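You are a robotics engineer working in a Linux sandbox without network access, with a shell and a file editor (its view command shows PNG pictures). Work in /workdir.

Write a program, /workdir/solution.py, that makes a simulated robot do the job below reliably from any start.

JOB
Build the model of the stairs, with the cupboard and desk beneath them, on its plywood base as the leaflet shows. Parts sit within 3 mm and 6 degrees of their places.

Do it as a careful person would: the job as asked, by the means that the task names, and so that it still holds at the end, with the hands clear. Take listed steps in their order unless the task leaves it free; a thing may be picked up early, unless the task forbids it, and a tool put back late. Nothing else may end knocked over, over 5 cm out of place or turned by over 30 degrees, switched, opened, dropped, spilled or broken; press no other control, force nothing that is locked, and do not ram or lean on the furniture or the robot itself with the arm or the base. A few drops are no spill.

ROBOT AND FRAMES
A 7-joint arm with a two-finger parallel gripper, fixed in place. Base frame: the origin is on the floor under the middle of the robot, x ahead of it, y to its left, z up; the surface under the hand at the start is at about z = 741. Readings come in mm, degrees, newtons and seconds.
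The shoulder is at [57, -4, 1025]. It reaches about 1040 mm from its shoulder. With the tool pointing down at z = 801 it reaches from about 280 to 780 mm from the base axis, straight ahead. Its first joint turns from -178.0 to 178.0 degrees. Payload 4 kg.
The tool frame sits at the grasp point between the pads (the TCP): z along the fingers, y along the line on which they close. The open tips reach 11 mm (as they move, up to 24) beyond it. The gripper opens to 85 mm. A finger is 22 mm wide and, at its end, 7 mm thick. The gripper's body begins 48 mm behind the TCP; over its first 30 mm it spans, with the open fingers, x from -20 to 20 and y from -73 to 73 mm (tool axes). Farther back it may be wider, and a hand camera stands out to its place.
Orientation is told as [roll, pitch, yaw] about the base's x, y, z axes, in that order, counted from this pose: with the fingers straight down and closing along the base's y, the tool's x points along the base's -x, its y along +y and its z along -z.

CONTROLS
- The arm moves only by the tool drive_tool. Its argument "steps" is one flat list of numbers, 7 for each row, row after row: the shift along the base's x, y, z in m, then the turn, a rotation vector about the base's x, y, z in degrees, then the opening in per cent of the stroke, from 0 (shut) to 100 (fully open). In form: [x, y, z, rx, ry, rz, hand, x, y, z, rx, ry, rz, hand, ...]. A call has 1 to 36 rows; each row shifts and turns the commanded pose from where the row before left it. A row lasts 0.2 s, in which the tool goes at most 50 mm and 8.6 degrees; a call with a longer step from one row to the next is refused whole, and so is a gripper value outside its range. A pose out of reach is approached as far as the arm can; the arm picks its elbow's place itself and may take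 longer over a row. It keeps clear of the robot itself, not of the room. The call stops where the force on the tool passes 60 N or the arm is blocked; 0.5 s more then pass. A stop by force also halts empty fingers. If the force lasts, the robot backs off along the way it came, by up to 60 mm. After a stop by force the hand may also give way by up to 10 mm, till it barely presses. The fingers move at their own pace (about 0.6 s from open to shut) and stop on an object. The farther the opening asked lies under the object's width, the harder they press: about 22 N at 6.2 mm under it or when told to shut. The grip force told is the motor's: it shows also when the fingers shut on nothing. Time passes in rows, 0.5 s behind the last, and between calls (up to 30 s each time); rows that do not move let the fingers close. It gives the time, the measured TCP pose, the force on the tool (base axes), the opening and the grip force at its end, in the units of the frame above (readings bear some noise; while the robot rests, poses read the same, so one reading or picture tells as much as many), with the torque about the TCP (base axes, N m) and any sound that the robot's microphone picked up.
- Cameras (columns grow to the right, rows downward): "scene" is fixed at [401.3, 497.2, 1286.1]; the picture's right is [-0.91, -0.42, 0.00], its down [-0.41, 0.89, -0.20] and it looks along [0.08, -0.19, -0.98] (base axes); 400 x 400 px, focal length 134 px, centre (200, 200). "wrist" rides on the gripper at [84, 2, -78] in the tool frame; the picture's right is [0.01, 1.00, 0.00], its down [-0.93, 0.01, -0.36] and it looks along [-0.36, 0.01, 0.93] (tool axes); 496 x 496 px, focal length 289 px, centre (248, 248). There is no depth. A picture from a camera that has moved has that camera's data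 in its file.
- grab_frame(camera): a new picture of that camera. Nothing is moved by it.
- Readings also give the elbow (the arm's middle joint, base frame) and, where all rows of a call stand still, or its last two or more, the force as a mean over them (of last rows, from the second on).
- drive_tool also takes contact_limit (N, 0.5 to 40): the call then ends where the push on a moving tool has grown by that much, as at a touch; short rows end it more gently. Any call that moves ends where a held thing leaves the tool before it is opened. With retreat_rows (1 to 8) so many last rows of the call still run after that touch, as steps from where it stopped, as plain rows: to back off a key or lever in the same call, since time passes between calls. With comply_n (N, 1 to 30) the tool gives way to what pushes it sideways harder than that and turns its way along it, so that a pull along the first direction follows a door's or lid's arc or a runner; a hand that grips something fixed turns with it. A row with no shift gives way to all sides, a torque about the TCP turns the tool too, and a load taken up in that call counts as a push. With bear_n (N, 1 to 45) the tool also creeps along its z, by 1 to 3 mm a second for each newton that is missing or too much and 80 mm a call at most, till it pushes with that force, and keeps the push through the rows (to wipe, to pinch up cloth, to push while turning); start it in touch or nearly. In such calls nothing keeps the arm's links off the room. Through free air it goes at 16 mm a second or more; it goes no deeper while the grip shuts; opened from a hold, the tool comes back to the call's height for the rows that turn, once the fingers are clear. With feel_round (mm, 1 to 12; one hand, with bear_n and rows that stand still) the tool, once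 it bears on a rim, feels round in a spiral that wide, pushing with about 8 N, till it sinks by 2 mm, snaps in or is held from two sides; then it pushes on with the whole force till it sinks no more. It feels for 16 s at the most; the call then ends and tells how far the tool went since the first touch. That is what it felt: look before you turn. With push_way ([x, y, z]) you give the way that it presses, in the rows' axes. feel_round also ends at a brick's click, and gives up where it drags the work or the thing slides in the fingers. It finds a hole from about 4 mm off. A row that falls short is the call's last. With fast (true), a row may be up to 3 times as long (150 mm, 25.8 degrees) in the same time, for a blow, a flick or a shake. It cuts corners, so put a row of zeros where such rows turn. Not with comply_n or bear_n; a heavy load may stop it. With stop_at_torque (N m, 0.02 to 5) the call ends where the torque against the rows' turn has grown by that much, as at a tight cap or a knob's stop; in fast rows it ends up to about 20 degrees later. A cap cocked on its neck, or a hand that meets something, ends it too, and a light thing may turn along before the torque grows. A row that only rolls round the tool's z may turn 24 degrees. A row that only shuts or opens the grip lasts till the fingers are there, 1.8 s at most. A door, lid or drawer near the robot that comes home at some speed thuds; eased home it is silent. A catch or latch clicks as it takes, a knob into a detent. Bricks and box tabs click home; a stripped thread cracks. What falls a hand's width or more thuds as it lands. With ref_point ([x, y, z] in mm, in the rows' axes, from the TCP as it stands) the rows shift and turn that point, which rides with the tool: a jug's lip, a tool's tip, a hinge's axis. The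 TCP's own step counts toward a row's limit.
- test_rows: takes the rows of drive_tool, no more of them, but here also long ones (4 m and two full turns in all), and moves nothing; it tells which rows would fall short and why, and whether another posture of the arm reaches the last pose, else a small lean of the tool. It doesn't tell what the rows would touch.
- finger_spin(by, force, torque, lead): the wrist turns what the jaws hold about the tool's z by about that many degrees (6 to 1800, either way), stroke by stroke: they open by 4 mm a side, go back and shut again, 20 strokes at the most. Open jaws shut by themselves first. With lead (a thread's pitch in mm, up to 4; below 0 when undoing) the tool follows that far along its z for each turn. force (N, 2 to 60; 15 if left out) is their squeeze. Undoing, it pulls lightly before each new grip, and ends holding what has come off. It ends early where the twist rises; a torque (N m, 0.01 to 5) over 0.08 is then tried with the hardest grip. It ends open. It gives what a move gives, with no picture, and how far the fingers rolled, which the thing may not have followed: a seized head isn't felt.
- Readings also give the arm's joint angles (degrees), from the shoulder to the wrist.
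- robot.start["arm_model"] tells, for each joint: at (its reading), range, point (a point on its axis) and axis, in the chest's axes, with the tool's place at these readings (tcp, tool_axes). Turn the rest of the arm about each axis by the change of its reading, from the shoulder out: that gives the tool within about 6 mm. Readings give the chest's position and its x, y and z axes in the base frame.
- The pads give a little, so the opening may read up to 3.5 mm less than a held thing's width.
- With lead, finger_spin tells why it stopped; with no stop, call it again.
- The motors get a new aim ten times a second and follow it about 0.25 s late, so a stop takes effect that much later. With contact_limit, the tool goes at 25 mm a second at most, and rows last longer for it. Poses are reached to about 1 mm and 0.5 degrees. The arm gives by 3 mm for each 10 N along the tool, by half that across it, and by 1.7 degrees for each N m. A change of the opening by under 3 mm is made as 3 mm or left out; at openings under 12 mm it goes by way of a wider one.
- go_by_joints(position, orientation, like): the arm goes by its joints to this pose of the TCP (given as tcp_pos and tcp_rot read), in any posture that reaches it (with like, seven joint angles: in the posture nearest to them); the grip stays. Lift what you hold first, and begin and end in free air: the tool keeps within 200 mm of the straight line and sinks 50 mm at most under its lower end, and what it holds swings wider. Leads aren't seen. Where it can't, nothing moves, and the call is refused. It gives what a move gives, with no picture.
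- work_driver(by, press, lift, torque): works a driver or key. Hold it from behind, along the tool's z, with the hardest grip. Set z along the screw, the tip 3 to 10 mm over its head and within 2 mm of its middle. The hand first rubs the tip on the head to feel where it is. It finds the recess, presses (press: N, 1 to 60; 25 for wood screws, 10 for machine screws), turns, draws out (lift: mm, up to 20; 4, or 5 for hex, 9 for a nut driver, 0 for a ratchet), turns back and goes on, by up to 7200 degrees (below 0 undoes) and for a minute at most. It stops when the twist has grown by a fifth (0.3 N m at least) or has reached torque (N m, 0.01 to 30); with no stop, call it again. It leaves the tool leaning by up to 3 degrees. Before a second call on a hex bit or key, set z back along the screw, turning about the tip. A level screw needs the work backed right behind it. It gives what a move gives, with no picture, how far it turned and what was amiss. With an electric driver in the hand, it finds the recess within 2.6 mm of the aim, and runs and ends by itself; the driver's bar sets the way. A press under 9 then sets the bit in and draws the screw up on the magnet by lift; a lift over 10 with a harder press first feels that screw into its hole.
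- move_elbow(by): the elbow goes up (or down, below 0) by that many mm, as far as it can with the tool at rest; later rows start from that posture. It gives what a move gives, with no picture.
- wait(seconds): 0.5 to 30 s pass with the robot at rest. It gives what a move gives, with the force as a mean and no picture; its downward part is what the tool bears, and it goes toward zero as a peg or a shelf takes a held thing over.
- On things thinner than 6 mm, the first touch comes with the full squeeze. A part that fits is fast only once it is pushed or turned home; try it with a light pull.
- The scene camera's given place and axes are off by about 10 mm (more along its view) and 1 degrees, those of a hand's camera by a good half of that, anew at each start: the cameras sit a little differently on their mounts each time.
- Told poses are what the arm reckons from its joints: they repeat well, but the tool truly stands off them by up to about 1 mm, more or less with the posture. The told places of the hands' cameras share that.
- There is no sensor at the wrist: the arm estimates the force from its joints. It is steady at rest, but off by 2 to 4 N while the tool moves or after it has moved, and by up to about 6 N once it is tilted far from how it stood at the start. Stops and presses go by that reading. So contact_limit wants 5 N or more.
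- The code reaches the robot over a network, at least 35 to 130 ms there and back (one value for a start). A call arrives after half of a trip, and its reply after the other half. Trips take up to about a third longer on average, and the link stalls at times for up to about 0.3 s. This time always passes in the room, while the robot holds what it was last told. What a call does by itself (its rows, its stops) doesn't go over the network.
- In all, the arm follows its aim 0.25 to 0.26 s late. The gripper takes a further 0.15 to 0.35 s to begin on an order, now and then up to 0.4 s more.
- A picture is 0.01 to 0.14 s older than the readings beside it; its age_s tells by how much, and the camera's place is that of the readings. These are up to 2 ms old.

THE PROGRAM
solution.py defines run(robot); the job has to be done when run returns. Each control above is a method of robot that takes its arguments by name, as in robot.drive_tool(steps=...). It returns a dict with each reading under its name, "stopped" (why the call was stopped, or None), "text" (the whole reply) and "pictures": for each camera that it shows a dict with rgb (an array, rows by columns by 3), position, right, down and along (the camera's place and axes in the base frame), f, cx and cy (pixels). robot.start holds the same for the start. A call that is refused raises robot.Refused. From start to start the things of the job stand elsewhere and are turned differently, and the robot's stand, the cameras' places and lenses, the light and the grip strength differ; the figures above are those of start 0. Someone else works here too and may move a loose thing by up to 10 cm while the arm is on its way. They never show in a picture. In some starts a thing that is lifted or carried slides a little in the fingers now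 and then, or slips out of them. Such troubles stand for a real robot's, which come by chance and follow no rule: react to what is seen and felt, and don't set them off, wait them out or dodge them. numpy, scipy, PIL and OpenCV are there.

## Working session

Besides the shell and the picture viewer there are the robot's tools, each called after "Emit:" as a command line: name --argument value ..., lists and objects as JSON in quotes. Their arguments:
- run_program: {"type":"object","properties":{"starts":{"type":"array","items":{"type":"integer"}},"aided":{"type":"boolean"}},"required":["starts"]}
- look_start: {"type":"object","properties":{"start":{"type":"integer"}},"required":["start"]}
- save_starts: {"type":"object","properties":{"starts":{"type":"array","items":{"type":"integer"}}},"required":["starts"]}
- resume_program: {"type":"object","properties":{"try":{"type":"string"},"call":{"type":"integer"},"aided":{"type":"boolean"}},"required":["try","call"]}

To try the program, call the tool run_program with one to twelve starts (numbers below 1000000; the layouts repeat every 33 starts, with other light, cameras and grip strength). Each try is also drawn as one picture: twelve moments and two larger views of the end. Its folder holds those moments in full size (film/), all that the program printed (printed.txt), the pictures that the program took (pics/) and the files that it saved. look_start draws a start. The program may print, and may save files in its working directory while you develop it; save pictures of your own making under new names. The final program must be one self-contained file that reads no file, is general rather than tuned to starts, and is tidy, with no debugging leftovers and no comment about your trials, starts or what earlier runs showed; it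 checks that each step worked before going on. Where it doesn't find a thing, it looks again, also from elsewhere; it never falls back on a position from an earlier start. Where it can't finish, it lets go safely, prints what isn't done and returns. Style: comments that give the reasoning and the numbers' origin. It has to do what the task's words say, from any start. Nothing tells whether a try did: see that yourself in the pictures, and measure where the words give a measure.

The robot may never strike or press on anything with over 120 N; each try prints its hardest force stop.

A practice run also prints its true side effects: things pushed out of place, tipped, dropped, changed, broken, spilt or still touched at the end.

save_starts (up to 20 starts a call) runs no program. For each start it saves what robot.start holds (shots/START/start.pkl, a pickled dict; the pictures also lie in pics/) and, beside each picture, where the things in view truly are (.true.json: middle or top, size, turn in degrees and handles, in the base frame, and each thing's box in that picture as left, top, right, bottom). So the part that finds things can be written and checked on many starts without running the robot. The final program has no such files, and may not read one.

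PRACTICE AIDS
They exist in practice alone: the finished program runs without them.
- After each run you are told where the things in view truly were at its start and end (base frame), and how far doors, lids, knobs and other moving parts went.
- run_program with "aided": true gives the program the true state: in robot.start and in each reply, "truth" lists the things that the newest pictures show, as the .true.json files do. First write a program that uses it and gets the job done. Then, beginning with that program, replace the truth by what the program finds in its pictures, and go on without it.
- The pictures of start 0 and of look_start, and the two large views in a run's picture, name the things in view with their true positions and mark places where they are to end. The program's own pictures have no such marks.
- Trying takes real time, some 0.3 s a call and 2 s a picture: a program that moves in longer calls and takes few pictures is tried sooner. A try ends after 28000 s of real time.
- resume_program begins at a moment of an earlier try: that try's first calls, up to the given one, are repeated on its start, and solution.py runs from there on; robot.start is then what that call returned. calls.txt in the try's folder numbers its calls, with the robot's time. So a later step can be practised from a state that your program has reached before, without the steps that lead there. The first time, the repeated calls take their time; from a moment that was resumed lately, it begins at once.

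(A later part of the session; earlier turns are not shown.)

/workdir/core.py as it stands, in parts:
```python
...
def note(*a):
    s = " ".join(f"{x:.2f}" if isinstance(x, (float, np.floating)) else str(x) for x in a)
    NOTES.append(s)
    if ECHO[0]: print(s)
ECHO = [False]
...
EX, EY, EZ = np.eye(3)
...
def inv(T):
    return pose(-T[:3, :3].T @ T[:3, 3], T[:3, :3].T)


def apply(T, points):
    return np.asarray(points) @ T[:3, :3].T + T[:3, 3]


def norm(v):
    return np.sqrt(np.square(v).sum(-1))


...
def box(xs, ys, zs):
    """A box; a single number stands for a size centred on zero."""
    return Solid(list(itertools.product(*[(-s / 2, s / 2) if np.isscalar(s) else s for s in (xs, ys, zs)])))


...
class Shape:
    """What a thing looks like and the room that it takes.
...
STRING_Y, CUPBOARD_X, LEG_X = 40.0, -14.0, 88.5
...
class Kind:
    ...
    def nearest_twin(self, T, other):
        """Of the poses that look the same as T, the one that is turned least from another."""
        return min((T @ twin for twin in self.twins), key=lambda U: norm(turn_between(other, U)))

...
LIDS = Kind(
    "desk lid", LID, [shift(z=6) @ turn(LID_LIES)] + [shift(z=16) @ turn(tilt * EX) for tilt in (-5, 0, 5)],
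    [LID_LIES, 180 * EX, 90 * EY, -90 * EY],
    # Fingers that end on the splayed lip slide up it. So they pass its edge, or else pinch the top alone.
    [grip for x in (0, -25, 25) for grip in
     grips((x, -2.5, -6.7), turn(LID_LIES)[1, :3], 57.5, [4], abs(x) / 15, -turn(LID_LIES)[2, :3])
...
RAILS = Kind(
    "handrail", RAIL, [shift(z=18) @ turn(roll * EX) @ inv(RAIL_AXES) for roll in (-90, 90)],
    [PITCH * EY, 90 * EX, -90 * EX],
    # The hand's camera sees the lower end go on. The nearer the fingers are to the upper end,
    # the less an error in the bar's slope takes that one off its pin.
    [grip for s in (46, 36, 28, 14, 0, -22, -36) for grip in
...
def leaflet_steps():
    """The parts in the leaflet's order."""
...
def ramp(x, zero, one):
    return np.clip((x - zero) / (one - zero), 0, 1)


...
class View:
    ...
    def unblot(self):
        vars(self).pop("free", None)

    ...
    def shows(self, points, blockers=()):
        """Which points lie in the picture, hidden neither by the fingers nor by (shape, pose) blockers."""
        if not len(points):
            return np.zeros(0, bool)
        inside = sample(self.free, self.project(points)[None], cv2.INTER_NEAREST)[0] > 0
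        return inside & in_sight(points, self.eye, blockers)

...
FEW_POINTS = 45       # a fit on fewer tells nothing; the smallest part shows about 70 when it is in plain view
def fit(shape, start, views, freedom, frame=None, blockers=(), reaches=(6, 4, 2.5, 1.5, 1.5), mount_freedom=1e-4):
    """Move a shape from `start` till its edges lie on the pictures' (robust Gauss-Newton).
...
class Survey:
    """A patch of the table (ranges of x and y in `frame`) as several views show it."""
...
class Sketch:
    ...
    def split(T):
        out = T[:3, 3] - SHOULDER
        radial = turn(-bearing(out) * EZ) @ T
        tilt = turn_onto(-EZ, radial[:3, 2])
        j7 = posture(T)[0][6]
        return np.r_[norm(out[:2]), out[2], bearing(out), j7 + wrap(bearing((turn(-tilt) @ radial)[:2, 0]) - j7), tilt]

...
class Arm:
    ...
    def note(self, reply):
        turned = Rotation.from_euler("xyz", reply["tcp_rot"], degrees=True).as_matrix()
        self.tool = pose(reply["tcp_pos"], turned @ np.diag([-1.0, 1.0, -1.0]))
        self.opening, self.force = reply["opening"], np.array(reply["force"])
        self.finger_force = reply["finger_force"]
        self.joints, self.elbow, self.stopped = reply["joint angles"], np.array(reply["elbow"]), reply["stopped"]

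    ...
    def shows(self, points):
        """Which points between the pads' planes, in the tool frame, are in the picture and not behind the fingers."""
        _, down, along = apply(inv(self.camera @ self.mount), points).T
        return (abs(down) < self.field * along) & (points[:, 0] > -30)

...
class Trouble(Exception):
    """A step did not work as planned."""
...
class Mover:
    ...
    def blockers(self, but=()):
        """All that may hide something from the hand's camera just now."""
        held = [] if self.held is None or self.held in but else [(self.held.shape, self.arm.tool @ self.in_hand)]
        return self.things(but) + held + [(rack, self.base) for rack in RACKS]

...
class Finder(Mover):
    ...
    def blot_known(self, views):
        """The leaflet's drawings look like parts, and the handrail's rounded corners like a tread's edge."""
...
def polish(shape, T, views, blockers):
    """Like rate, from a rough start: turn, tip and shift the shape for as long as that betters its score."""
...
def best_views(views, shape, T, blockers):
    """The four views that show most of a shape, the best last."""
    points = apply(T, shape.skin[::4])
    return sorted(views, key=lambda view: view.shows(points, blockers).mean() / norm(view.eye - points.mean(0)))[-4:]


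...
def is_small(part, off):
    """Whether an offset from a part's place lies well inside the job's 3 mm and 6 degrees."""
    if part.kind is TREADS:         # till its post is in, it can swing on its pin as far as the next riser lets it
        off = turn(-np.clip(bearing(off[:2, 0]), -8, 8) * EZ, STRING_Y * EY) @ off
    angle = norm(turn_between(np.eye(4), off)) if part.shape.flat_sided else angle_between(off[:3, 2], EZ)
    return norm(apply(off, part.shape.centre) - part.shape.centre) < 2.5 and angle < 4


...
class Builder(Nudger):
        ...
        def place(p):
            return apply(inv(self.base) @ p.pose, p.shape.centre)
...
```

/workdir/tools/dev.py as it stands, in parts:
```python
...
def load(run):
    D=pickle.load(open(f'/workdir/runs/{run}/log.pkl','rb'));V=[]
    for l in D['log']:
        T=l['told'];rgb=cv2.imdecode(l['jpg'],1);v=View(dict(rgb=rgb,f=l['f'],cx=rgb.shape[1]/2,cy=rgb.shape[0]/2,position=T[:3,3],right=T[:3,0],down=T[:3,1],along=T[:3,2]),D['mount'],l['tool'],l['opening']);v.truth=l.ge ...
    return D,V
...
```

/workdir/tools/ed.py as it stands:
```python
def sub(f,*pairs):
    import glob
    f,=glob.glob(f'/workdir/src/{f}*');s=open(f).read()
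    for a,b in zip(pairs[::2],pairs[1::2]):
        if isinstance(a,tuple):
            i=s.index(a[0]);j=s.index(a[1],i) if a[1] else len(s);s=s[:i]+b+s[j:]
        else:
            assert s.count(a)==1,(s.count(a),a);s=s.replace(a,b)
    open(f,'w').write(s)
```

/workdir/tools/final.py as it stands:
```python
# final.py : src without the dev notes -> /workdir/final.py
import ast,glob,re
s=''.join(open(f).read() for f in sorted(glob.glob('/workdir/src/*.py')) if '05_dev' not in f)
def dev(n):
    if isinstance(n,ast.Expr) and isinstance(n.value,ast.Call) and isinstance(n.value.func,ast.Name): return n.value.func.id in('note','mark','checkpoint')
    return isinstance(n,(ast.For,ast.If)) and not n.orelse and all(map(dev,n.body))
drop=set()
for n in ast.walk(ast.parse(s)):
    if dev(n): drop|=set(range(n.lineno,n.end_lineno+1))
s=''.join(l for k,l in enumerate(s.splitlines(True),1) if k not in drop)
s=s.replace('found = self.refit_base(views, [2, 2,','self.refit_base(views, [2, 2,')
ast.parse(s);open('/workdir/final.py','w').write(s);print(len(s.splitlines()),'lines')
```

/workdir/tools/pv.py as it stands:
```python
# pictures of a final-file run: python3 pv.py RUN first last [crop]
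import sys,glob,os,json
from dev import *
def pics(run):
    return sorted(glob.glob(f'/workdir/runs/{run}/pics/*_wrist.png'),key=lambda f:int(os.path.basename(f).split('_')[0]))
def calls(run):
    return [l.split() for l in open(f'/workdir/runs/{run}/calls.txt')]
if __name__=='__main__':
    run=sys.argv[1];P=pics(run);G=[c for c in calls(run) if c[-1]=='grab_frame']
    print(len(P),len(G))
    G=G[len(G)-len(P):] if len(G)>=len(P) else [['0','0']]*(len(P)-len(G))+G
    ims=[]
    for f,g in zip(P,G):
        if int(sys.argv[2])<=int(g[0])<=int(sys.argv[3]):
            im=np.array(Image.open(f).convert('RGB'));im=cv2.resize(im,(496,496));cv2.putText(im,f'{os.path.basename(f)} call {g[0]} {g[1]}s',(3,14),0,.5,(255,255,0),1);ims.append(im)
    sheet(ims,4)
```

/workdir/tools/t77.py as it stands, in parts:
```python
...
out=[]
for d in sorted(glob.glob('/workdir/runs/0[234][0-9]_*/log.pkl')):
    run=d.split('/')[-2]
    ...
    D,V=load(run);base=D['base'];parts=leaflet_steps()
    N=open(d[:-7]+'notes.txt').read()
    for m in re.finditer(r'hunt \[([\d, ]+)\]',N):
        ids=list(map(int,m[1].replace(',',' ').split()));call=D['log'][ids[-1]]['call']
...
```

```bash
cd /workdir/tools; python3 - <<'E'
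for l in open('/tmp/t77.txt'):
    w=l.split();o=int(w[0]);s,c=map(float,w[-3].split('/'))
    if c>8 and (o<4 and s>0.3 or o>=50 and s<0.68): print(l.strip())
E
```

```text
1 034_start101 [201, 202, 203] 0.49/23 0.49/23 0.25/52 0.00/0
1 034_start101 [220, 221, 222] 0.50/23 0.50/23 0.24/54 0.00/0
1 034_start101 [223, 224, 225] 0.48/24 0.48/24 0.24/55 0.00/0
2 039_start26 [100, 101, 102] 0.56/11 0.56/11 0.64/34 0.00/0
2 033_start99 [105, 106, 107] 0.42/21 0.42/21 0.52/76 0.00/0
228 041_start8 [81, 82, 83] 0.64/174 0.64/242 0.77/476 0.69/68
228 041_start8 [94, 95, 96] 0.65/175 0.66/242 0.78/477 0.70/68
244 032_start74 [108, 109, 110] 0.79/7 0.65/16 0.61/24 0.48/9
244 032_start74 [132, 133, 134] 0.86/8 0.67/17 0.64/24 0.40/9
456 041_start5 [101, 102, 103] 0.11/22 0.09/31 0.15/76 0.03/9
457 041_start5 [84, 85, 86] 0.16/22 0.12/31 0.13/76 0.04/9
457 041_start5 [84, 85, 86] 0.16/22 0.12/31 0.13/76 0.04/9
457 033_start81 [66, 67, 68] 0.87/20 0.67/29 0.58/52 0.37/9
```

```bash
cd /workdir/tools; python3 - <<'E'
from ed import sub
sub('20','''LID = Shape("wood", [box(89.4''','''WELL_FLOOR = Shape("wood", [box(82.7, 43.2, (0, 4))])
LID = Shape("wood", [box(89.4''')
sub('70','''    def hunt(self, part, views, xs, ys):
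''','''    def may_be_in(self, part, views):
        """False for the lid while the well's floor shows: the open well's rim fits the lid's outline too well.

        Two thirds or more of the floor's edges are clear when it is bare; the lid's grain mimics a third at most.
        """
        if part.kind is not LIDS:
            return True
        for view in views:
            view.unblot()
        well = self.base @ part.mates[0].place
        floor = fit(WELL_FLOOR, well, views, [0.5] * 6, blockers=self.blockers([part]), reaches=(2.5, 1.5))
        return floor.support * ramp(floor.count, 0, FEW_POINTS) < 0.47

    def hunt(self, part, views, xs, ys):
''')
sub('70','''        survey, blockers, best = Survey(views, self.top, xs, ys), self.blockers(), (0.0, None)
        self.blot_known(views)
''','''        survey, blockers, best = Survey(views, self.top, xs, ys), self.blockers(), (0.0, None)
        # Views that are aimed elsewhere may show the well's rim but not its floor.
        aimed = all(low < at < high for at, (low, high) in zip(part.place[:2, 3], (xs, ys)))
        may_be_in = (aimed or kind is not LIDS) and self.may_be_in(part, views)
        self.blot_known(views)
''')
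sub('70','''(norm((T - place)[:3, 3]) < 9 or self.may_rest''','''(may_be_in and norm((T - place)[:3, 3]) < 9 or self.may_rest''')
sub('90','''        plain = found.support > 0.8 * part.kind.clear and part.kind is not RAILS
''','''        plain = found.support > 0.8 * part.kind.clear and part.kind is not RAILS and self.may_be_in(part, [view])
''')
sub('90','''        if score < 0.65 * part.kind.clear:
            raise Trouble(f"the {part.kind.name} is not to be seen''','''        if score < 0.65 * part.kind.clear or not self.may_be_in(part, views):
            raise Trouble(f"the {part.kind.name} is not to be seen''')
E
grep -n "off = apply(inv(self.base @ tread.place)" -A3 ../src/90_builder.py; grep -n "^class Survey" -A32 ../src/40_search.py
cd ..; cat src/*.py > core.py; cd tools; OMP_NUM_THREADS=1 python3 t76.py
```

```text
51:        off = apply(inv(self.base @ tread.place) @ tread.pose, -STRING_Y * EY)[:2] + (0, STRING_Y)
52-        note(" swung", found.support, int(found.count), off)
53-        return off
54-
6:class Survey:
7-    """A patch of the table (ranges of x and y in `frame`) as several views show it."""
8-
9-    CELL, LEVEL_STEP = 2.0, 3.0
10-
11-    def __init__(self, views, frame, xs, ys):
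12-        self.views, self.frame = views, frame
13-        self.x, self.y = np.meshgrid(np.arange(*xs, self.CELL), np.arange(*ys, self.CELL))
14-
15-    @functools.lru_cache(14)       # a plane takes 4 MB
16-    def level(self, k):
17-        """Edge direction (as cosine and sine of twice its angle) and the COLOURS on plane number k."""
18-        points = apply(self.frame, np.stack([self.x, self.y, np.full_like(self.x, k * self.LEVEL_STEP)], -1))
19-        total, count = np.zeros((6,) + self.x.shape, np.float32), np.full(self.x.shape, 0.05, np.float32)
20-        for view in self.views:
21-            uv = view.project(points)
22-            weight = sample(view.free, uv, cv2.INTER_NEAREST) * unit(view.eye - points)[..., 2].clip(0) ** 4
23-            flat = cv2.GaussianBlur(sample(view.rgb, uv).astype(np.float32), (0, 0), 0.7)
24-            gx, gy = (cv2.Sobel(flat, cv2.CV_32F, dx, 1 - dx, scale=1 / 8) for dx in (1, 0))
25-            xx, yy, xy = ((a * b) @ np.ones(3, np.float32) for a, b in ((gx, gx), (gy, gy), (gx, gy)))
26-            total[:2] += weight * np.array([yy - xx, -2 * xy]) / (xx + yy + 12.0 ** 2)
27-            total[2:] += weight * sample(view.colours, uv).transpose(2, 0, 1) / 255
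28-            count += weight
29-        return total / count
30-
31-    def add_shifted(self, score, layer, weight, point):
32-        dx, dy = np.round(point[:2] / self.CELL).astype(int)
33-        h, w = score.shape
34-        if abs(dx) < w and abs(dy) < h:
35-            score[max(-dy, 0):h - max(dy, 0), max(-dx, 0):w - max(dx, 0)] += \
36-                np.float32(weight) * layer[max(dy, 0):h + min(dy, 0), max(dx, 0):w + min(dx, 0)]
37-
38-    def candidates(self, shape, rest, span, keep):
0.7292787201097695 [ 60.  177.7 -18.3   0.1   0.    7.5] [53.3  0.  54.   0.   0.   0. ]
far 0.7241315029352305 [ 47.6 121.8  26.8  11.6  89.6 -11.7]
near 0.7589718272477171 [ 47.9 121.9  26.7  11.6  89.5 -11.6]
far true 0.72 [ 47.6 121.8  26.8  11.6  89.6 -11.7] count 412 sup 0.73 True
far place 0.85 [52.8  0.2 53.1 -0.4  1.8 -1.4] count 92 sup 0.1 False
near true 0.76 [ 47.9 121.9  26.7  11.6  89.5 -11.6] count 419 sup 0.76 True
near place 0.75 [54.1  1.2 53.8  0.5 -0.3  0.2] count 128 sup 0.22 False
review 0.5511767487405602 408.4541735210424 [53.4  1.8 51.6 -2.6  0.   0.2]
```

```bash
cd /workdir/tools; cat > t78.py <<'E'
# how well does each part's EMPTY place mimic it, in the views of real searches?
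from dev import *
import glob,re
ECHO[0]=False
jobs=collections.defaultdict(list);half=int(sys.argv[1]);t0=time.time();res=collections.defaultdict(list)
for d in sorted(glob.glob('/workdir/runs/0[234][0-9]_*/log.pkl'))[half::2][::-1]:
    run=d.split('/')[-2]
    if int(run[:3])<28 or time.time()-t0>400: continue
    D,V=load(run);seen=collections.Counter()
    for m in re.finditer(r'hunt \[([\d, ]+)\]',open(d[:-7]+'notes.txt').read()):
        ids=list(map(int,m[1].replace(',',' ').split()));call=D['log'][ids[-1]]['call']
        cs=[(c['call'],k) for k,c in D['check'].items() if c['call']<=call]
        if not cs: continue
        k=max(cs)[1];c=D['check'][k];n=int(k.split('t')[0])
        b=Builder.__new__(Builder);b.parts=leaflet_steps();vars(b).update(c['own']);b.held=None;b.unknown=[]
        for p,(T,f) in zip(b.parts,c['parts']): p.pose,p.fitted=T,f
        p=b.parts[n];p.pose=None;place=b.base@p.place;C=apply(place,p.shape.centre)
        if seen[n]>=3 or any(norm(np.array(t['centre'])-C)<25 and p.kind.name in t['name'] for i in ids for t in D['log'][i]['truth'] or [] if 'centre' in t): continue
        W=best_views([V[i] for i in ids],p.shape,place,b.blockers())
        for v in W: v.unblot()
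        if sum(v.shows(apply(place,p.shape.skin),b.blockers()).mean() for v in W)<0.3: continue
        seen[n]+=1;ok=b.may_be_in(p,W);b.blot_known(W);s,T=polish(p.shape,place,W,b.blockers())
        res[p.kind.name].append((round(s,2),bool(norm((T-place)[:3,3])<9),bool(is_small(p,inv(place)@p.kind.nearest_twin(T,place))),bool(ok),run[:3]+run[9:],ids[-1]))
for k,v in res.items(): print(k,len(v),[tuple(float(x) if i==0 else x for i,x in enumerate(r)) for r in sorted(v)[::-1] if r[1]][:3])
E
(OMP_NUM_THREADS=1 python3 t78.py 0 > /tmp/a0 2>&1 & OMP_NUM_THREADS=1 python3 t78.py 1 > /tmp/a1 2>&1; wait); cat /tmp/a0 /tmp/a1 | sort
```

```text
baluster 15 [(0.13, True, False, True, '03855', 162), (0.06, True, True, True, '03853', 139), (0.06, True, False, True, '0392', 232)]
baluster 9 [(0.17, True, False, True, '0394', 220), (0.06, True, False, True, '02973', 133), (0.0, True, True, True, '03856', 140)]
cupboard 4 [(0.11, True, False, True, '03381', 39), (0.06, True, True, True, '03926', 54)]
cupboard 6 [(0.1, True, False, True, '0393', 53), (0.09, True, False, True, '0392', 54), (0.08, True, False, True, '03374', 30)]
desk leg 1 []
desk leg 6 [(0.19, True, False, True, '0394', 82), (0.15, True, False, True, '02835', 35), (0.01, True, True, True, '0394', 85)]
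desk lid 17 [(0.77, True, False, False, '0418', 80), (0.62, True, False, False, '042170', 44), (0.55, True, False, False, '042170', 55)]
desk lid 7 [(0.44, True, False, False, '04111', 59), (0.38, True, False, False, '04111', 48), (0.34, True, False, False, '04111', 51)]
desk well 1 [(0.1, True, False, True, '0392', 90)]
handrail 13 [(0.27, True, False, True, '036103', 209), (0.11, True, False, True, '036103', 228), (0.11, True, False, True, '036103', 225)]
handrail 13 [(0.71, True, False, True, '03480', 210), (0.71, True, False, True, '03480', 207), (0.66, True, False, True, '034102', 213)]
newel post 5 [(0.04, True, False, True, '0393', 220), (0.03, True, False, True, '0393', 227), (0.0, True, True, True, '03853', 169)]
newel post 6 [(0.1, True, False, True, '03926', 303), (0.08, True, True, True, '03926', 421), (0.04, True, False, True, '03926', 296)]
open string 6 [(0.05, True, False, True, '03826', 69), (0.01, True, True, True, '03926', 99), (0.01, True, False, True, '03926', 102)]
open string 7 [(0.07, True, True, True, '03277', 76), (0.04, True, False, True, '03399', 104), (0.0, True, False, True, '0392', 121)]
tread 10 [(0.33, True, False, True, '03272', 68), (0.23, True, False, True, '03275', 110), (0.23, True, False, True, '03272', 71)]
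tread 19 [(0.26, True, True, True, '03278', 84), (0.23, True, False, True, '033110', 90), (0.22, True, True, True, '03235', 104)]
wall string 2 [(0.05, True, False, True, '02972', 53), (0.02, True, False, True, '02972', 50)]
```

```bash
cd /workdir/tools; python3 - <<'E'
from ed import sub
sub('90', '''        off = apply(inv(self.base @ tread.place) @ tread.pose, -STRING_Y * EY)[:2] + (0, STRING_Y)
        note(" swung", found.support, int(found.count), off)
        return off
''', '''        note(" swung", found.support, int(found.count))
        return apply(inv(self.base @ tread.place) @ tread.pose, -STRING_Y * EY)[:2] + (0, STRING_Y)
''')
sub('70','Two thirds or more of the floor','About two thirds or more of the floor')
E
cd ..; sed -i "s/About two thirds or more of the floor's edges are clear when it is bare; the lid's grain mimics a third at most./Over 0.6 of the bare floor's edges are clear; the lid's grain mimics 0.3 of them. The limit lies between./" src/70_finder.py
cat src/*.py > core.py; python3 tools/final.py && python3 tools/lint.py; awk 'length>120' final.py; python3 -W error -c "import final" && diff final_043.py final.py; cp final.py solution.py; cp final.py final_045.py; for d in runs/044_*; do [ $d = runs/044_start214 ] || rm -rf $d/pics; done
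```

```text
2604 lines
unused arg room 2233
unused name ENOUGH 1190
unused name CELL 807
unused name LEVEL_STEP 807
undefined set()
339a340
> WELL_FLOOR = Shape("wood", [box(82.7, 43.2, (0, 4))])
1645a1647,1659
>     def may_be_in(self, part, views):
>         """False for the lid while the well's floor shows: the open well's rim fits the lid's outline too well.
> 
>         Over 0.6 of the bare floor's edges are clear; the lid's grain mimics 0.3 of them. The limit lies between.
>         """
>         if part.kind is not LIDS:
>             return True
>         for view in views:
>             view.unblot()
>         well = self.base @ part.mates[0].place
>         floor = fit(WELL_FLOOR, well, views, [0.5] * 6, blockers=self.blockers([part]), reaches=(2.5, 1.5))
>         return floor.support * ramp(floor.count, 0, FEW_POINTS) < 0.47
> 
1649a1664,1666
>         # Views that are aimed elsewhere may show the well's rim but not its floor.
>         aimed = all(low < at < high for at, (low, high) in zip(part.place[:2, 3], (xs, ys)))
>         may_be_in = (aimed or kind is not LIDS) and self.may_be_in(part, views)
1666c1683
<                 if score > best[0] and (norm((T - place)[:3, 3]) < 9 or self.may_rest(shape, T, 4)):
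---
>                 if score > best[0] and (may_be_in and norm((T - place)[:3, 3]) < 9 or self.may_rest(shape, T, 4)):
2339,2340c2356
<         off = apply(inv(self.base @ tread.place) @ tread.pose, -STRING_Y * EY)[:2] + (0, STRING_Y)
<         return off
---
>         return apply(inv(self.base @ tread.place) @ tread.pose, -STRING_Y * EY)[:2] + (0, STRING_Y)
2399c2415
<         plain = found.support > 0.8 * part.kind.clear and part.kind is not RAILS
---
>         plain = found.support > 0.8 * part.kind.clear and part.kind is not RAILS and self.may_be_in(part, [view])
2405c2421
<         if score < 0.65 * part.kind.clear:
---
>         if score < 0.65 * part.kind.clear or not self.may_be_in(part, views):
```

Emit:
run_program --starts '[214,247,251,252,253,254,255,256,257,258,259]'

```text
start 214: the program ran to its end; ended at 1389 s after 625 calls; force stops 0; side effects: none; picture: runs/045_start214/film.png
truly, at the start (base frame, mm): model cupboard middle [377.0, 794.0, 775.0], turned -130.0 degrees; model desk leg middle [124.0, 420.0, 774.0], turned -57.0 degrees; model desk well middle [186.0, 697.0, 754.0], turned 91.0 degrees; model desk lid middle [75.0, 486.0, 750.0], turned 56.0 degrees; wall string middle [247.0, 561.0, 832.0], turned -143.0 degrees; open string middle [209.0, 616.0, 829.0], turned -149.0 degrees; stair tread middle [478.0, 176.0, 760.0], turned 29.0 degrees; newel post middle [370.0, 134.0, 805.0], turned -53.0 degrees; stair tread middle [531.0, 63.0, 760.0], turned 41.0 degrees; baluster middle [424.0, 64.0, 799.0], turned -53.0 degrees; stair tread middle [535.0, 214.0, 760.0], turned 35.0 degrees; stair tread middle [613.0, 96.0, 760.0], turned 37.0 degrees; baluster middle [398.0, 98.0, 799.0], turned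 -53.0 degrees; stair tread middle [593.0, 246.0, 760.0], turned 27.0 degrees; stair tread middle [673.0, 135.0, 760.0], turned 37.0 degrees; newel post middle [448.0, 32.0, 805.0], turned -53.0 degrees
truly, at the end (base frame, mm): model cupboard middle [389.0, 407.0, 793.0], turned -52.0 degrees; model desk leg middle [446.0, 332.0, 784.0], turned -53.0 degrees; model desk well middle [425.0, 360.0, 812.0], turned 127.0 degrees; model desk lid middle [423.0, 358.0, 814.0], turned -53.0 degrees; wall string middle [424.0, 427.0, 839.0], turned -53.0 degrees; open string middle [361.0, 378.0, 836.0], turned -53.0 degrees; stair tread middle [355.0, 452.0, 814.0], turned -53.0 degrees; newel post middle [299.0, 459.0, 827.0], turned 31.0 degrees; stair tread middle [379.0, 420.0, 840.0], turned -53.0 degrees; baluster middle [396.0, 332.0, 925.0], turned 7.0 degrees; stair tread middle [331.0, 483.0, 788.0], turned -53.0 degrees; baluster middle [347.0, 396.0, 873.0], turned 6.0 degrees; stair tread middle [452.0, 325.0, 918.0], turned -53.0 degrees; baluster middle [371.0, 364.0, 899.0], turned -7.0 degrees; stair tread middle [427.0, 356.0, 892.0], turned -53.0 degrees; baluster middle [323.0, 427.0, 847.0], turned -32.0 degrees
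Trouble: the desk leg slid in the fingers.
Trouble: the tread slipped out of the fingers.
Trouble: the tread slipped out of the fingers.
Trouble: the handrail slipped out of the fingers.
Trouble: the handrail lies a little otherwise than it seemed to.
All parts are seen in their places.

start 247: the program ran to its end; ended at 1022 s after 500 calls; force stops 0; side effects: none; picture: runs/045_start247/film.png
truly, at the start (base frame, mm): model cupboard middle [377.0, 794.0, 775.0], turned -130.0 degrees; model desk leg middle [124.0, 420.0, 774.0], turned -57.0 degrees; model desk lid middle [73.0, 487.0, 750.0], turned 56.0 degrees; wall string middle [247.0, 561.0, 832.0], turned -143.0 degrees; open string middle [209.0, 616.0, 829.0], turned -149.0 degrees; stair tread middle [478.0, 176.0, 760.0], turned 29.0 degrees; newel post middle [370.0, 134.0, 805.0], turned -53.0 degrees; stair tread middle [531.0, 63.0, 760.0], turned 41.0 degrees; baluster middle [424.0, 64.0, 799.0], turned -53.0 degrees; stair tread middle [535.0, 214.0, 760.0], turned 35.0 degrees; stair tread middle [613.0, 96.0, 760.0], turned 37.0 degrees; baluster middle [398.0, 98.0, 799.0], turned -53.0 degrees; stair tread middle [593.0, 246.0, 760.0], turned 27.0 degrees; baluster middle [496.0, -31.0, 799.0], turned -53.0 degrees; stair tread middle [673.0, 135.0, 760.0], turned 37.0 degrees; newel post middle [448.0, 32.0, 805.0], turned -53.0 degrees
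truly, at the end (base frame, mm): model cupboard middle [389.0, 407.0, 793.0], turned -53.0 degrees; model desk leg middle [447.0, 332.0, 784.0], turned -53.0 degrees; model desk well middle [425.0, 360.0, 812.0], turned 127.0 degrees; model desk lid middle [423.0, 359.0, 814.0], turned -53.0 degrees; wall string middle [424.0, 427.0, 839.0], turned -53.0 degrees; open string middle [361.0, 378.0, 836.0], turned -53.0 degrees; stair tread middle [355.0, 452.0, 814.0], turned -53.0 degrees; newel post middle [299.0, 459.0, 827.0], turned 22.0 degrees; stair tread middle [379.0, 420.0, 840.0], turned -53.0 degrees; baluster middle [396.0, 332.0, 925.0], turned 8.0 degrees; stair tread middle [331.0, 483.0, 788.0], turned -52.0 degrees; baluster middle [348.0, 395.0, 873.0], turned 7.0 degrees; stair tread middle [403.0, 388.0, 866.0], turned -53.0 degrees; baluster middle [372.0, 364.0, 899.0], turned -8.0 degrees; stair tread middle [452.0, 325.0, 918.0], turned -53.0 degrees; baluster middle [324.0, 427.0, 847.0], turned -8.0 degrees
All parts are seen in their places.

start 251: the program ran to its end; ended at 1069 s after 525 calls; force stops 0; side effects: none; picture: runs/045_start251/film.png
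truly, at the start (base frame, mm): model cupboard middle [320.0, 655.0, 764.0], turned 78.0 degrees; model desk leg middle [307.0, 347.0, 763.0], turned -74.0 degrees; model desk well middle [195.0, 579.0, 743.0], turned -9.0 degrees; model desk lid middle [144.0, 394.0, 741.0], turned 112.0 degrees; wall string middle [288.0, 489.0, 818.0], turned 24.0 degrees; open string middle [340.0, 441.0, 818.0], turned 32.0 degrees; stair tread middle [524.0, 10.0, 749.0], turned 30.0 degrees; newel post middle [428.0, 5.0, 795.0], turned -58.0 degrees; stair tread middle [603.0, -102.0, 749.0], turned 36.0 degrees; baluster middle [475.0, -69.0, 789.0], turned -58.0 degrees; stair tread middle [593.0, 74.0, 749.0], turned 18.0 degrees; baluster middle [497.0, -103.0, 789.0], turned -58.0 degrees; stair tread middle [659.0, -51.0, 749.0], turned 44.0 degrees; baluster middle [518.0, -136.0, 789.0], turned -58.0 degrees; stair tread middle [701.0, 171.0, 739.0], turned 50.0 degrees; baluster middle [539.0, -170.0, 789.0], turned -58.0 degrees
truly, at the end (base frame, mm): model cupboard middle [469.0, 276.0, 782.0], turned -57.0 degrees; model desk leg middle [520.0, 196.0, 773.0], turned -58.0 degrees; model desk lid middle [499.0, 225.0, 803.0], turned -57.0 degrees; wall string middle [507.0, 292.0, 828.0], turned -58.0 degrees; open string middle [439.0, 249.0, 825.0], turned -58.0 degrees; stair tread middle [461.0, 289.0, 829.0], turned -57.0 degrees; newel post middle [384.0, 335.0, 817.0], turned 33.0 degrees; stair tread middle [418.0, 357.0, 777.0], turned -58.0 degrees; baluster middle [470.0, 200.0, 915.0], turned 2.0 degrees; stair tread middle [440.0, 323.0, 803.0], turned -57.0 degrees; baluster middle [406.0, 301.0, 837.0], turned -12.0 degrees; stair tread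 middle [504.0, 221.0, 881.0], turned -57.0 degrees; baluster middle [428.0, 267.0, 863.0], turned -13.0 degrees; stair tread middle [483.0, 255.0, 855.0], turned -57.0 degrees; baluster middle [449.0, 234.0, 889.0], turned -12.0 degrees; stair tread middle [526.0, 188.0, 907.0], turned -57.0 degrees
Trouble: the desk lid slipped out of the fingers.
All parts are seen in their places.

start 252: the program ran to its end; ended at 1330 s after 592 calls; force stops 0; side effects: none; picture: runs/045_start252/film.png
truly, at the start (base frame, mm): model cupboard middle [263.0, 726.0, 772.0], turned -60.0 degrees; model desk leg middle [162.0, 503.0, 771.0], turned -29.0 degrees; model desk well middle [81.0, 777.0, 751.0], turned 32.0 degrees; model desk lid middle [-89.0, 550.0, 755.0], turned -165.0 degrees; wall string middle [148.0, 587.0, 828.0], turned -129.0 degrees; open string middle [105.0, 622.0, 826.0], turned -129.0 degrees; stair tread middle [413.0, 254.0, 755.0], turned 48.0 degrees; newel post middle [372.0, 203.0, 802.0], turned -39.0 degrees; stair tread middle [565.0, 151.0, 757.0], turned 48.0 degrees; baluster middle [440.0, 148.0, 796.0], turned -39.0 degrees; stair tread middle [491.0, 295.0, 757.0], turned 34.0 degrees; baluster middle [472.0, 123.0, 796.0], turned -39.0 degrees; stair tread middle [591.0, 223.0, 757.0], turned 42.0 degrees; baluster middle [503.0, 98.0, 796.0], turned -39.0 degrees; stair tread middle [550.0, 393.0, 757.0], turned 64.0 degrees; baluster middle [534.0, 73.0, 796.0], turned -39.0 degrees
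truly, at the end (base frame, mm): model cupboard middle [324.0, 472.0, 790.0], turned -38.0 degrees; model desk leg middle [397.0, 413.0, 781.0], turned 141.0 degrees; model desk lid middle [368.0, 433.0, 811.0], turned -39.0 degrees; wall string middle [354.0, 500.0, 835.0], turned -39.0 degrees; open string middle [303.0, 437.0, 833.0], turned -39.0 degrees; stair tread middle [405.0, 407.0, 915.0], turned -39.0 degrees; newel post middle [224.0, 501.0, 824.0], turned 36.0 degrees; stair tread middle [311.0, 482.0, 837.0], turned -39.0 degrees; baluster middle [317.0, 426.0, 896.0], turned 21.0 degrees; stair tread middle [280.0, 507.0, 811.0], turned -39.0 degrees; baluster middle [255.0, 476.0, 844.0], turned -9.0 degrees; stair tread middle [373.0, 432.0, 889.0], turned -39.0 degrees; baluster middle [286.0, 451.0, 870.0], turned 27.0 degrees; stair tread middle [342.0, 457.0, 863.0], turned -39.0 degrees; baluster middle [348.0, 401.0, 922.0], turned -121.0 degrees; stair tread middle [249.0, 533.0, 785.0], turned -39.0 degrees
Trouble: the tread slipped out of the fingers.
Trouble: the baluster slipped out of the fingers.
All parts are seen in their places.

start 253: the program ran to its end; ended at 1115 s after 544 calls; force stops 0; side effects: none; picture: runs/045_start253/film.png
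truly, at the start (base frame, mm): model cupboard middle [622.0, 331.0, 774.0], turned 80.0 degrees; model desk leg middle [351.0, 87.0, 773.0], turned -87.0 degrees; model desk well middle [515.0, 259.0, 753.0], turned -14.0 degrees; model desk lid middle [355.0, 261.0, 760.0], turned -108.0 degrees; wall string middle [511.0, 108.0, 831.0], turned -7.0 degrees; open string middle [517.0, 163.0, 828.0], turned -7.0 degrees; stair tread middle [392.0, -344.0, 759.0], turned -4.0 degrees; newel post middle [281.0, -451.0, 805.0], turned -97.0 degrees; stair tread middle [359.0, -470.0, 759.0], turned -5.0 degrees; stair tread middle [456.0, -337.0, 759.0], turned -7.0 degrees; stair tread middle [426.0, -461.0, 759.0], turned 1.0 degrees; stair tread middle [546.0, -342.0, 759.0], turned -17.0 degrees; stair tread middle [646.0, -459.0, 749.0], turned 10.0 degrees; newel post middle [286.0, -412.0, 805.0], turned -97.0 degrees; handrail middle [345.0, -75.0, 764.0], turned -120.0 degrees; stair model leaflet middle [752.0, -157.0, 879.0], turned -93.0 degrees
truly, at the end (base frame, mm): model cupboard middle [505.0, -102.0, 793.0], turned -97.0 degrees; model desk leg middle [494.0, -196.0, 784.0], turned -97.0 degrees; model desk well middle [498.0, -161.0, 812.0], turned -97.0 degrees; model desk lid middle [495.0, -160.0, 814.0], turned -96.0 degrees; wall string middle [544.0, -113.0, 838.0], turned -97.0 degrees; open string middle [465.0, -103.0, 835.0], turned -97.0 degrees; stair tread middle [507.0, -86.0, 839.0], turned -97.0 degrees; newel post middle [478.0, -2.0, 827.0], turned 20.0 degrees; stair tread middle [502.0, -126.0, 865.0], turned -97.0 degrees; baluster middle [458.0, -161.0, 925.0], turned -37.0 degrees; stair tread middle [517.0, -6.0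, 787.0], turned -97.0 degrees; baluster middle [462.0, -121.0, 899.0], turned -52.0 degrees; stair tread middle [498.0, -166.0, 891.0], turned -97.0 degrees; baluster middle [467.0, -81.0, 873.0], turned -52.0 degrees; stair tread middle [512.0, -46.0, 813.0], turned -97.0 degrees; baluster middle [472.0, -42.0, 847.0], turned -41.0 degrees
Trouble: the open string slid in the fingers.
All parts are seen in their places.

start 254: the program ran to its end; ended at 1894 s after 802 calls; force stops 0; side effects: none; picture: runs/045_start254/film.png
truly, at the start (base frame, mm): model cupboard middle [236.0, 778.0, 761.0], turned 4.0 degrees; model desk leg middle [227.0, 443.0, 760.0], turned -69.0 degrees; model desk well middle [156.0, 670.0, 740.0], turned -74.0 degrees; model desk lid middle [20.0, 635.0, 736.0], turned -177.0 degrees; wall string middle [255.0, 606.0, 818.0], turned 44.0 degrees; open string middle [293.0, 566.0, 815.0], turned 44.0 degrees; stair tread middle [549.0, 190.0, 746.0], turned 52.0 degrees; newel post middle [611.0, 6.0, 791.0], turned -46.0 degrees; stair tread middle [678.0, 89.0, 746.0], turned 45.0 degrees; baluster middle [498.0, 123.0, 785.0], turned -46.0 degrees; stair tread middle [621.0, 261.0, 746.0], turned 56.0 degrees; baluster middle [466.0, 156.0, 785.0], turned -46.0 degrees; stair tread middle [703.0, 163.0, 746.0], turned 41.0 degrees; baluster middle [583.0, 35.0, 785.0], turned -46.0 degrees; stair tread middle [738.0, 372.0, 736.0], turned 25.0 degrees; baluster middle [555.0, 64.0, 785.0], turned -46.0 degrees
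truly, at the end (base frame, mm): model cupboard middle [453.0, 429.0, 779.0], turned -47.0 degrees; model desk leg middle [518.0, 362.0, 770.0], turned -46.0 degrees; model desk lid middle [492.0, 385.0, 800.0], turned -47.0 degrees; wall string middle [486.0, 453.0, 825.0], turned -46.0 degrees; open string middle [428.0, 397.0, 822.0], turned -46.0 degrees; stair tread middle [386.0, 499.0, 774.0], turned -46.0 degrees; newel post middle [357.0, 471.0, 813.0], turned 59.0 degrees; stair tread middle [441.0, 441.0, 826.0], turned -46.0 degrees; baluster middle [468.0, 356.0, 911.0], turned 14.0 degrees; stair tread middle [469.0, 413.0, 852.0], turned -46.0 degrees; baluster middle [385.0, 442.0, 833.0], turned -16.0 degrees; stair tread middle [414.0, 470.0, 800.0], turned -46.0 degrees; baluster middle [412.0, 413.0, 859.0], turned 14.0 degrees; stair tread middle [524.0, 355.0, 904.0], turned 134.0 degrees; baluster middle [440.0, 385.0, 885.0], turned 14.0 degrees; stair tread middle [497.0, 384.0, 878.0], turned 134.0 degrees
Trouble: the desk lid slipped out of the fingers.
Trouble: the desk lid lies a little otherwise than it seemed to.
Trouble: the desk lid does not sit in its place.
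Trouble: the tread slipped out of the fingers.
Trouble: the handrail slipped out of the fingers.
All parts are seen in their places.

start 255: the program ran to its end; ended at 1315 s after 596 calls; force stops 0; side effects: none; picture: runs/045_start255/film.png
truly, at the start (base frame, mm): model cupboard middle [699.0, 383.0, 761.0], turned -180.0 degrees; model desk leg middle [361.0, 310.0, 760.0], turned -105.0 degrees; model desk well middle [407.0, 568.0, 740.0], turned 160.0 degrees; model desk lid middle [384.0, 424.0, 745.0], turned 15.0 degrees; wall string middle [533.0, 342.0, 818.0], turned -6.0 degrees; open string middle [527.0, 287.0, 815.0], turned -6.0 degrees; stair tread middle [395.0, -152.0, 746.0], turned -3.0 degrees; newel post middle [316.0, -197.0, 791.0], turned -96.0 degrees; stair tread middle [381.0, -284.0, 746.0], turned -4.0 degrees; stair tread middle [497.0, -147.0, 746.0], turned -7.0 degrees; stair tread middle [447.0, -275.0, 746.0], turned -7.0 degrees; stair tread middle [609.0, -161.0, 741.0], turned -9.0 degrees; stair tread middle [512.0, -295.0, 746.0], turned 1.0 degrees; newel post middle [312.0, -237.0, 791.0], turned -96.0 degrees; handrail middle [349.0, 74.0, 751.0], turned -131.0 degrees; stair model leaflet middle [808.0, 101.0, 866.0], turned -87.0 degrees
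truly, at the end (base frame, mm): model cupboard middle [525.0, 77.0, 779.0], turned -96.0 degrees; model desk leg middle [516.0, -17.0, 770.0], turned -96.0 degrees; model desk well middle [519.0, 18.0, 798.0], turned 84.0 degrees; model desk lid middle [516.0, 18.0, 800.0], turned -95.0 degrees; wall string middle [565.0, 66.0, 825.0], turned -96.0 degrees; open string middle [485.0, 75.0, 822.0], turned -96.0 degrees; stair tread middle [523.0, 52.0, 852.0], turned -96.0 degrees; newel post middle [475.0, -23.0, 943.0], turned -65.0 degrees; stair tread middle [515.0, -27.0, 904.0], turned -96.0 degrees; baluster middle [492.0, 136.0, 833.0], turned -51.0 degrees; stair tread middle [527.0, 92.0, 826.0], turned -95.0 degrees; baluster middle [487.0, 96.0, 859.0], turned -81.0 degrees; stair tread middle [519.0, 13.0, 878.0], turned -96.0 degrees; baluster middle [479.0, 17.0, 911.0], turned 153.0 degrees; stair tread middle [531.0, 132.0, 800.0], turned -96.0 degrees; baluster middle [483.0, 57.0, 885.0], turned -36.0 degrees
Trouble: the baluster slipped out of the fingers.
Trouble: the fingers did not close on the baluster.
All parts are seen in their places.

start 256: the program ran to its end; ended at 1413 s after 621 calls; force stops 0; side effects: none; picture: runs/045_start256/film.png
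truly, at the start (base frame, mm): model cupboard middle [720.0, 333.0, 776.0], turned 25.0 degrees; model desk leg middle [286.0, 161.0, 775.0], turned -94.0 degrees; model desk well middle [577.0, 339.0, 755.0], turned -97.0 degrees; model desk lid middle [285.0, 311.0, 760.0], turned -95.0 degrees; wall string middle [470.0, 161.0, 833.0], turned -179.0 degrees; open string middle [453.0, 230.0, 827.0], turned -171.0 degrees; stair tread middle [387.0, -271.0, 761.0], turned -7.0 degrees; newel post middle [320.0, -303.0, 807.0], turned -89.0 degrees; stair tread middle [385.0, -456.0, 758.0], turned 0.0 degrees; baluster middle [321.0, -345.0, 801.0], turned -89.0 degrees; stair tread middle [469.0, -284.0, 761.0], turned -7.0 degrees; baluster middle [322.0, -385.0, 801.0], turned -89.0 degrees; stair tread middle [469.0, -412.0, 761.0], turned 14.0 degrees; baluster middle [319.0, -257.0, 801.0], turned -89.0 degrees; stair tread middle [554.0, -267.0, 761.0], turned 23.0 degrees; baluster middle [324.0, -465.0, 801.0], turned -89.0 degrees
truly, at the end (base frame, mm): model cupboard middle [494.0, -47.0, 794.0], turned -88.0 degrees; model desk leg middle [497.0, -141.0, 785.0], turned 91.0 degrees; model desk well middle [496.0, -106.0, 813.0], turned -88.0 degrees; model desk lid middle [493.0, -106.0, 815.0], turned -88.0 degrees; wall string middle [535.0, -52.0, 840.0], turned -89.0 degrees; open string middle [454.0, -54.0, 837.0], turned -89.0 degrees; stair tread middle [496.0, -111.0, 893.0], turned -89.0 degrees; newel post middle [457.0, -152.0, 959.0], turned -42.0 degrees; stair tread middle [497.0, -151.0, 919.0], turned -88.0 degrees; baluster middle [456.0, -111.0, 927.0], turned -29.0 degrees; stair tread middle [492.0, 49.0, 789.0], turned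 92.0 degrees; baluster middle [455.0, -72.0, 901.0], turned -29.0 degrees; stair tread middle [493.0, 10.0, 815.0], turned -89.0 degrees; baluster middle [453.0, 8.0, 849.0], turned -43.0 degrees; stair tread middle [495.0, -71.0, 867.0], turned 91.0 degrees; baluster middle [454.0, -32.0, 875.0], turned -29.0 degrees
Trouble: the tread slipped out of the fingers.
Trouble: the handrail slipped out of the fingers.
All parts are seen in their places.

start 257: the program ran to its end; ended at 1111 s after 536 calls; force stops 0; side effects: none; picture: runs/045_start257/film.png
truly, at the start (base frame, mm): model cupboard middle [49.0, 836.0, 770.0], turned -98.0 degrees; model desk leg middle [121.0, 478.0, 769.0], turned 4.0 degrees; model desk well middle [13.0, 731.0, 749.0], turned -53.0 degrees; model desk lid middle [-34.0, 614.0, 755.0], turned -46.0 degrees; wall string middle [175.0, 630.0, 826.0], turned 44.0 degrees; open string middle [137.0, 669.0, 824.0], turned 44.0 degrees; stair tread middle [431.0, 261.0, 755.0], turned 45.0 degrees; newel post middle [413.0, 159.0, 800.0], turned -46.0 degrees; stair tread middle [528.0, 175.0, 755.0], turned 45.0 degrees; baluster middle [469.0, 101.0, 794.0], turned -46.0 degrees; stair tread middle [495.0, 306.0, 755.0], turned 29.0 degrees; baluster middle [383.0, 189.0, 794.0], turned -46.0 degrees; stair tread middle [599.0, 221.0, 755.0], turned 57.0 degrees; baluster middle [351.0, 221.0, 794.0], turned -46.0 degrees; stair tread middle [554.0, 377.0, 755.0], turned 34.0 degrees; baluster middle [441.0, 130.0, 794.0], turned -46.0 degrees
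truly, at the end (base frame, mm): model cupboard middle [335.0, 495.0, 788.0], turned -45.0 degrees; model desk leg middle [402.0, 427.0, 779.0], turned -46.0 degrees; model desk well middle [377.0, 453.0, 807.0], turned -45.0 degrees; model desk lid middle [376.0, 450.0, 809.0], turned -45.0 degrees; wall string middle [368.0, 518.0, 833.0], turned -46.0 degrees; open string middle [311.0, 463.0, 831.0], turned -46.0 degrees; stair tread middle [268.0, 563.0, 783.0], turned -46.0 degrees; newel post middle [380.0, 393.0, 952.0], turned -31.0 degrees; stair tread middle [324.0, 506.0, 835.0], turned -46.0 degrees; baluster middle [296.0, 478.0, 868.0], turned 14.0 degrees; stair tread middle [352.0, 477.0, 861.0], turned -45.0 degrees; baluster middle [352.0, 421.0, 920.0], turned 14.0 degrees; stair tread middle [380.0, 449.0, 887.0], turned -46.0 degrees; baluster middle [268.0, 507.0, 842.0], turned -46.0 degrees; stair tread middle [296.0, 535.0, 809.0], turned -46.0 degrees; baluster middle [324.0, 449.0, 894.0], turned 14.0 degrees
Trouble: the fingers did not close on the cupboard.
Trouble: the handrail lies a little otherwise than it seemed to.
All parts are seen in their places.

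start 258: the program ran to its end; ended at 1132 s after 545 calls; force stops 0; side effects: none; picture: runs/045_start258/film.png
truly, at the start (base frame, mm): model cupboard middle [480.0, 757.0, 778.0], turned -85.0 degrees; model desk leg middle [301.0, 388.0, 777.0], turned -46.0 degrees; model desk well middle [324.0, 678.0, 757.0], turned 6.0 degrees; model desk lid middle [107.0, 543.0, 761.0], turned -111.0 degrees; wall string middle [356.0, 471.0, 835.0], turned 31.0 degrees; open string middle [328.0, 518.0, 832.0], turned 31.0 degrees; stair tread middle [520.0, 59.0, 763.0], turned 25.0 degrees; newel post middle [431.0, 32.0, 808.0], turned -59.0 degrees; stair tread middle [581.0, -110.0, 759.0], turned 31.0 degrees; baluster middle [476.0, -44.0, 802.0], turned -59.0 degrees; stair tread middle [587.0, 80.0, 763.0], turned 26.0 degrees; baluster middle [496.0, -78.0, 802.0], turned -59.0 degrees; stair tread middle [639.0, -42.0, 763.0], turned 42.0 degrees; baluster middle [454.0, -8.0, 802.0], turned -59.0 degrees; stair tread middle [659.0, 143.0, 763.0], turned 35.0 degrees; baluster middle [517.0, -112.0, 802.0], turned -59.0 degrees
truly, at the end (base frame, mm): model cupboard middle [480.0, 301.0, 796.0], turned -59.0 degrees; model desk leg middle [529.0, 220.0, 787.0], turned -59.0 degrees; model desk lid middle [508.0, 249.0, 817.0], turned -59.0 degrees; wall string middle [518.0, 316.0, 842.0], turned -59.0 degrees; open string middle [449.0, 276.0, 839.0], turned -59.0 degrees; stair tread middle [452.0, 349.0, 817.0], turned -59.0 degrees; newel post middle [499.0, 191.0, 960.0], turned -29.0 degrees; stair tread middle [534.0, 212.0, 921.0], turned 121.0 degrees; baluster middle [438.0, 295.0, 876.0], turned -30.0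 degrees; stair tread middle [431.0, 384.0, 791.0], turned -59.0 degrees; baluster middle [417.0, 328.0, 850.0], turned -14.0 degrees; stair tread middle [493.0, 281.0, 869.0], turned -59.0 degrees; baluster middle [459.0, 260.0, 902.0], turned -15.0 degrees; stair tread middle [513.0, 246.0, 895.0], turned -59.0 degrees; baluster middle [478.0, 226.0, 928.0], turned 1.0 degrees; stair tread middle [472.0, 315.0, 843.0], turned -59.0 degrees
Trouble: the tread is not where it was.
All parts are seen in their places.

start 259: the program ran to its end; ended at 1533 s after 645 calls; force stops 0; side effects: none; picture: runs/045_start259/film.png
truly, at the start (base frame, mm): model cupboard middle [528.0, 633.0, 758.0], turned 68.0 degrees; model desk leg middle [480.0, 308.0, 757.0], turned -76.0 degrees; model desk well middle [790.0, 468.0, 737.0], turned -104.0 degrees; model desk lid middle [528.0, 521.0, 733.0], turned -67.0 degrees; wall string middle [577.0, 372.0, 815.0], turned -174.0 degrees; open string middle [549.0, 424.0, 809.0], turned -171.0 degrees; stair tread middle [529.0, -87.0, 741.0], turned 13.0 degrees; newel post middle [487.0, -265.0, 789.0], turned -84.0 degrees; stair tread middle [577.0, -213.0, 743.0], turned 6.0 degrees; baluster middle [473.0, -145.0, 783.0], turned -84.0 degrees; stair tread middle [615.0, -91.0, 743.0], turned 8.0 degrees; baluster middle [469.0, -104.0, 783.0], turned -84.0 degrees; stair tread middle [669.0, -208.0, 743.0], turned 7.0 degrees; baluster middle [482.0, -225.0, 783.0], turned -84.0 degrees; stair tread middle [698.0, -59.0, 743.0], turned 8.0 degrees; baluster middle [464.0, -58.0, 783.0], turned -84.0 degrees
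truly, at the end (base frame, mm): model cupboard middle [620.0, 167.0, 777.0], turned -84.0 degrees; model desk leg middle [631.0, 73.0, 767.0], turned 96.0 degrees; model desk well middle [627.0, 108.0, 796.0], turned -84.0 degrees; model desk lid middle [624.0, 108.0, 798.0], turned -84.0 degrees; wall string middle [661.0, 165.0, 822.0], turned -84.0 degrees; open string middle [581.0, 156.0, 819.0], turned -84.0 degrees; stair tread middle [631.0, 63.0, 901.0], turned -83.0 degrees; newel post middle [592.0, 59.0, 941.0], turned -39.0 degrees; stair tread middle [610.0, 262.0, 771.0], turned -84.0 degrees; baluster middle [587.0, 98.0, 909.0], turned -24.0 degrees; stair tread middle [614.0, 222.0, 797.0], turned -84.0 degrees; baluster middle [579.0, 178.0, 857.0], turned -68.0 degrees; stair tread middle [618.0, 182.0, 823.0], turned -84.0 degrees; baluster middle [583.0, 139.0, 883.0], turned -24.0 degrees; stair tread middle [627.0, 102.0, 875.0], turned -84.0 degrees; baluster middle [574.0, 218.0, 831.0], turned -69.0 degrees
All parts are seen in their places.
```

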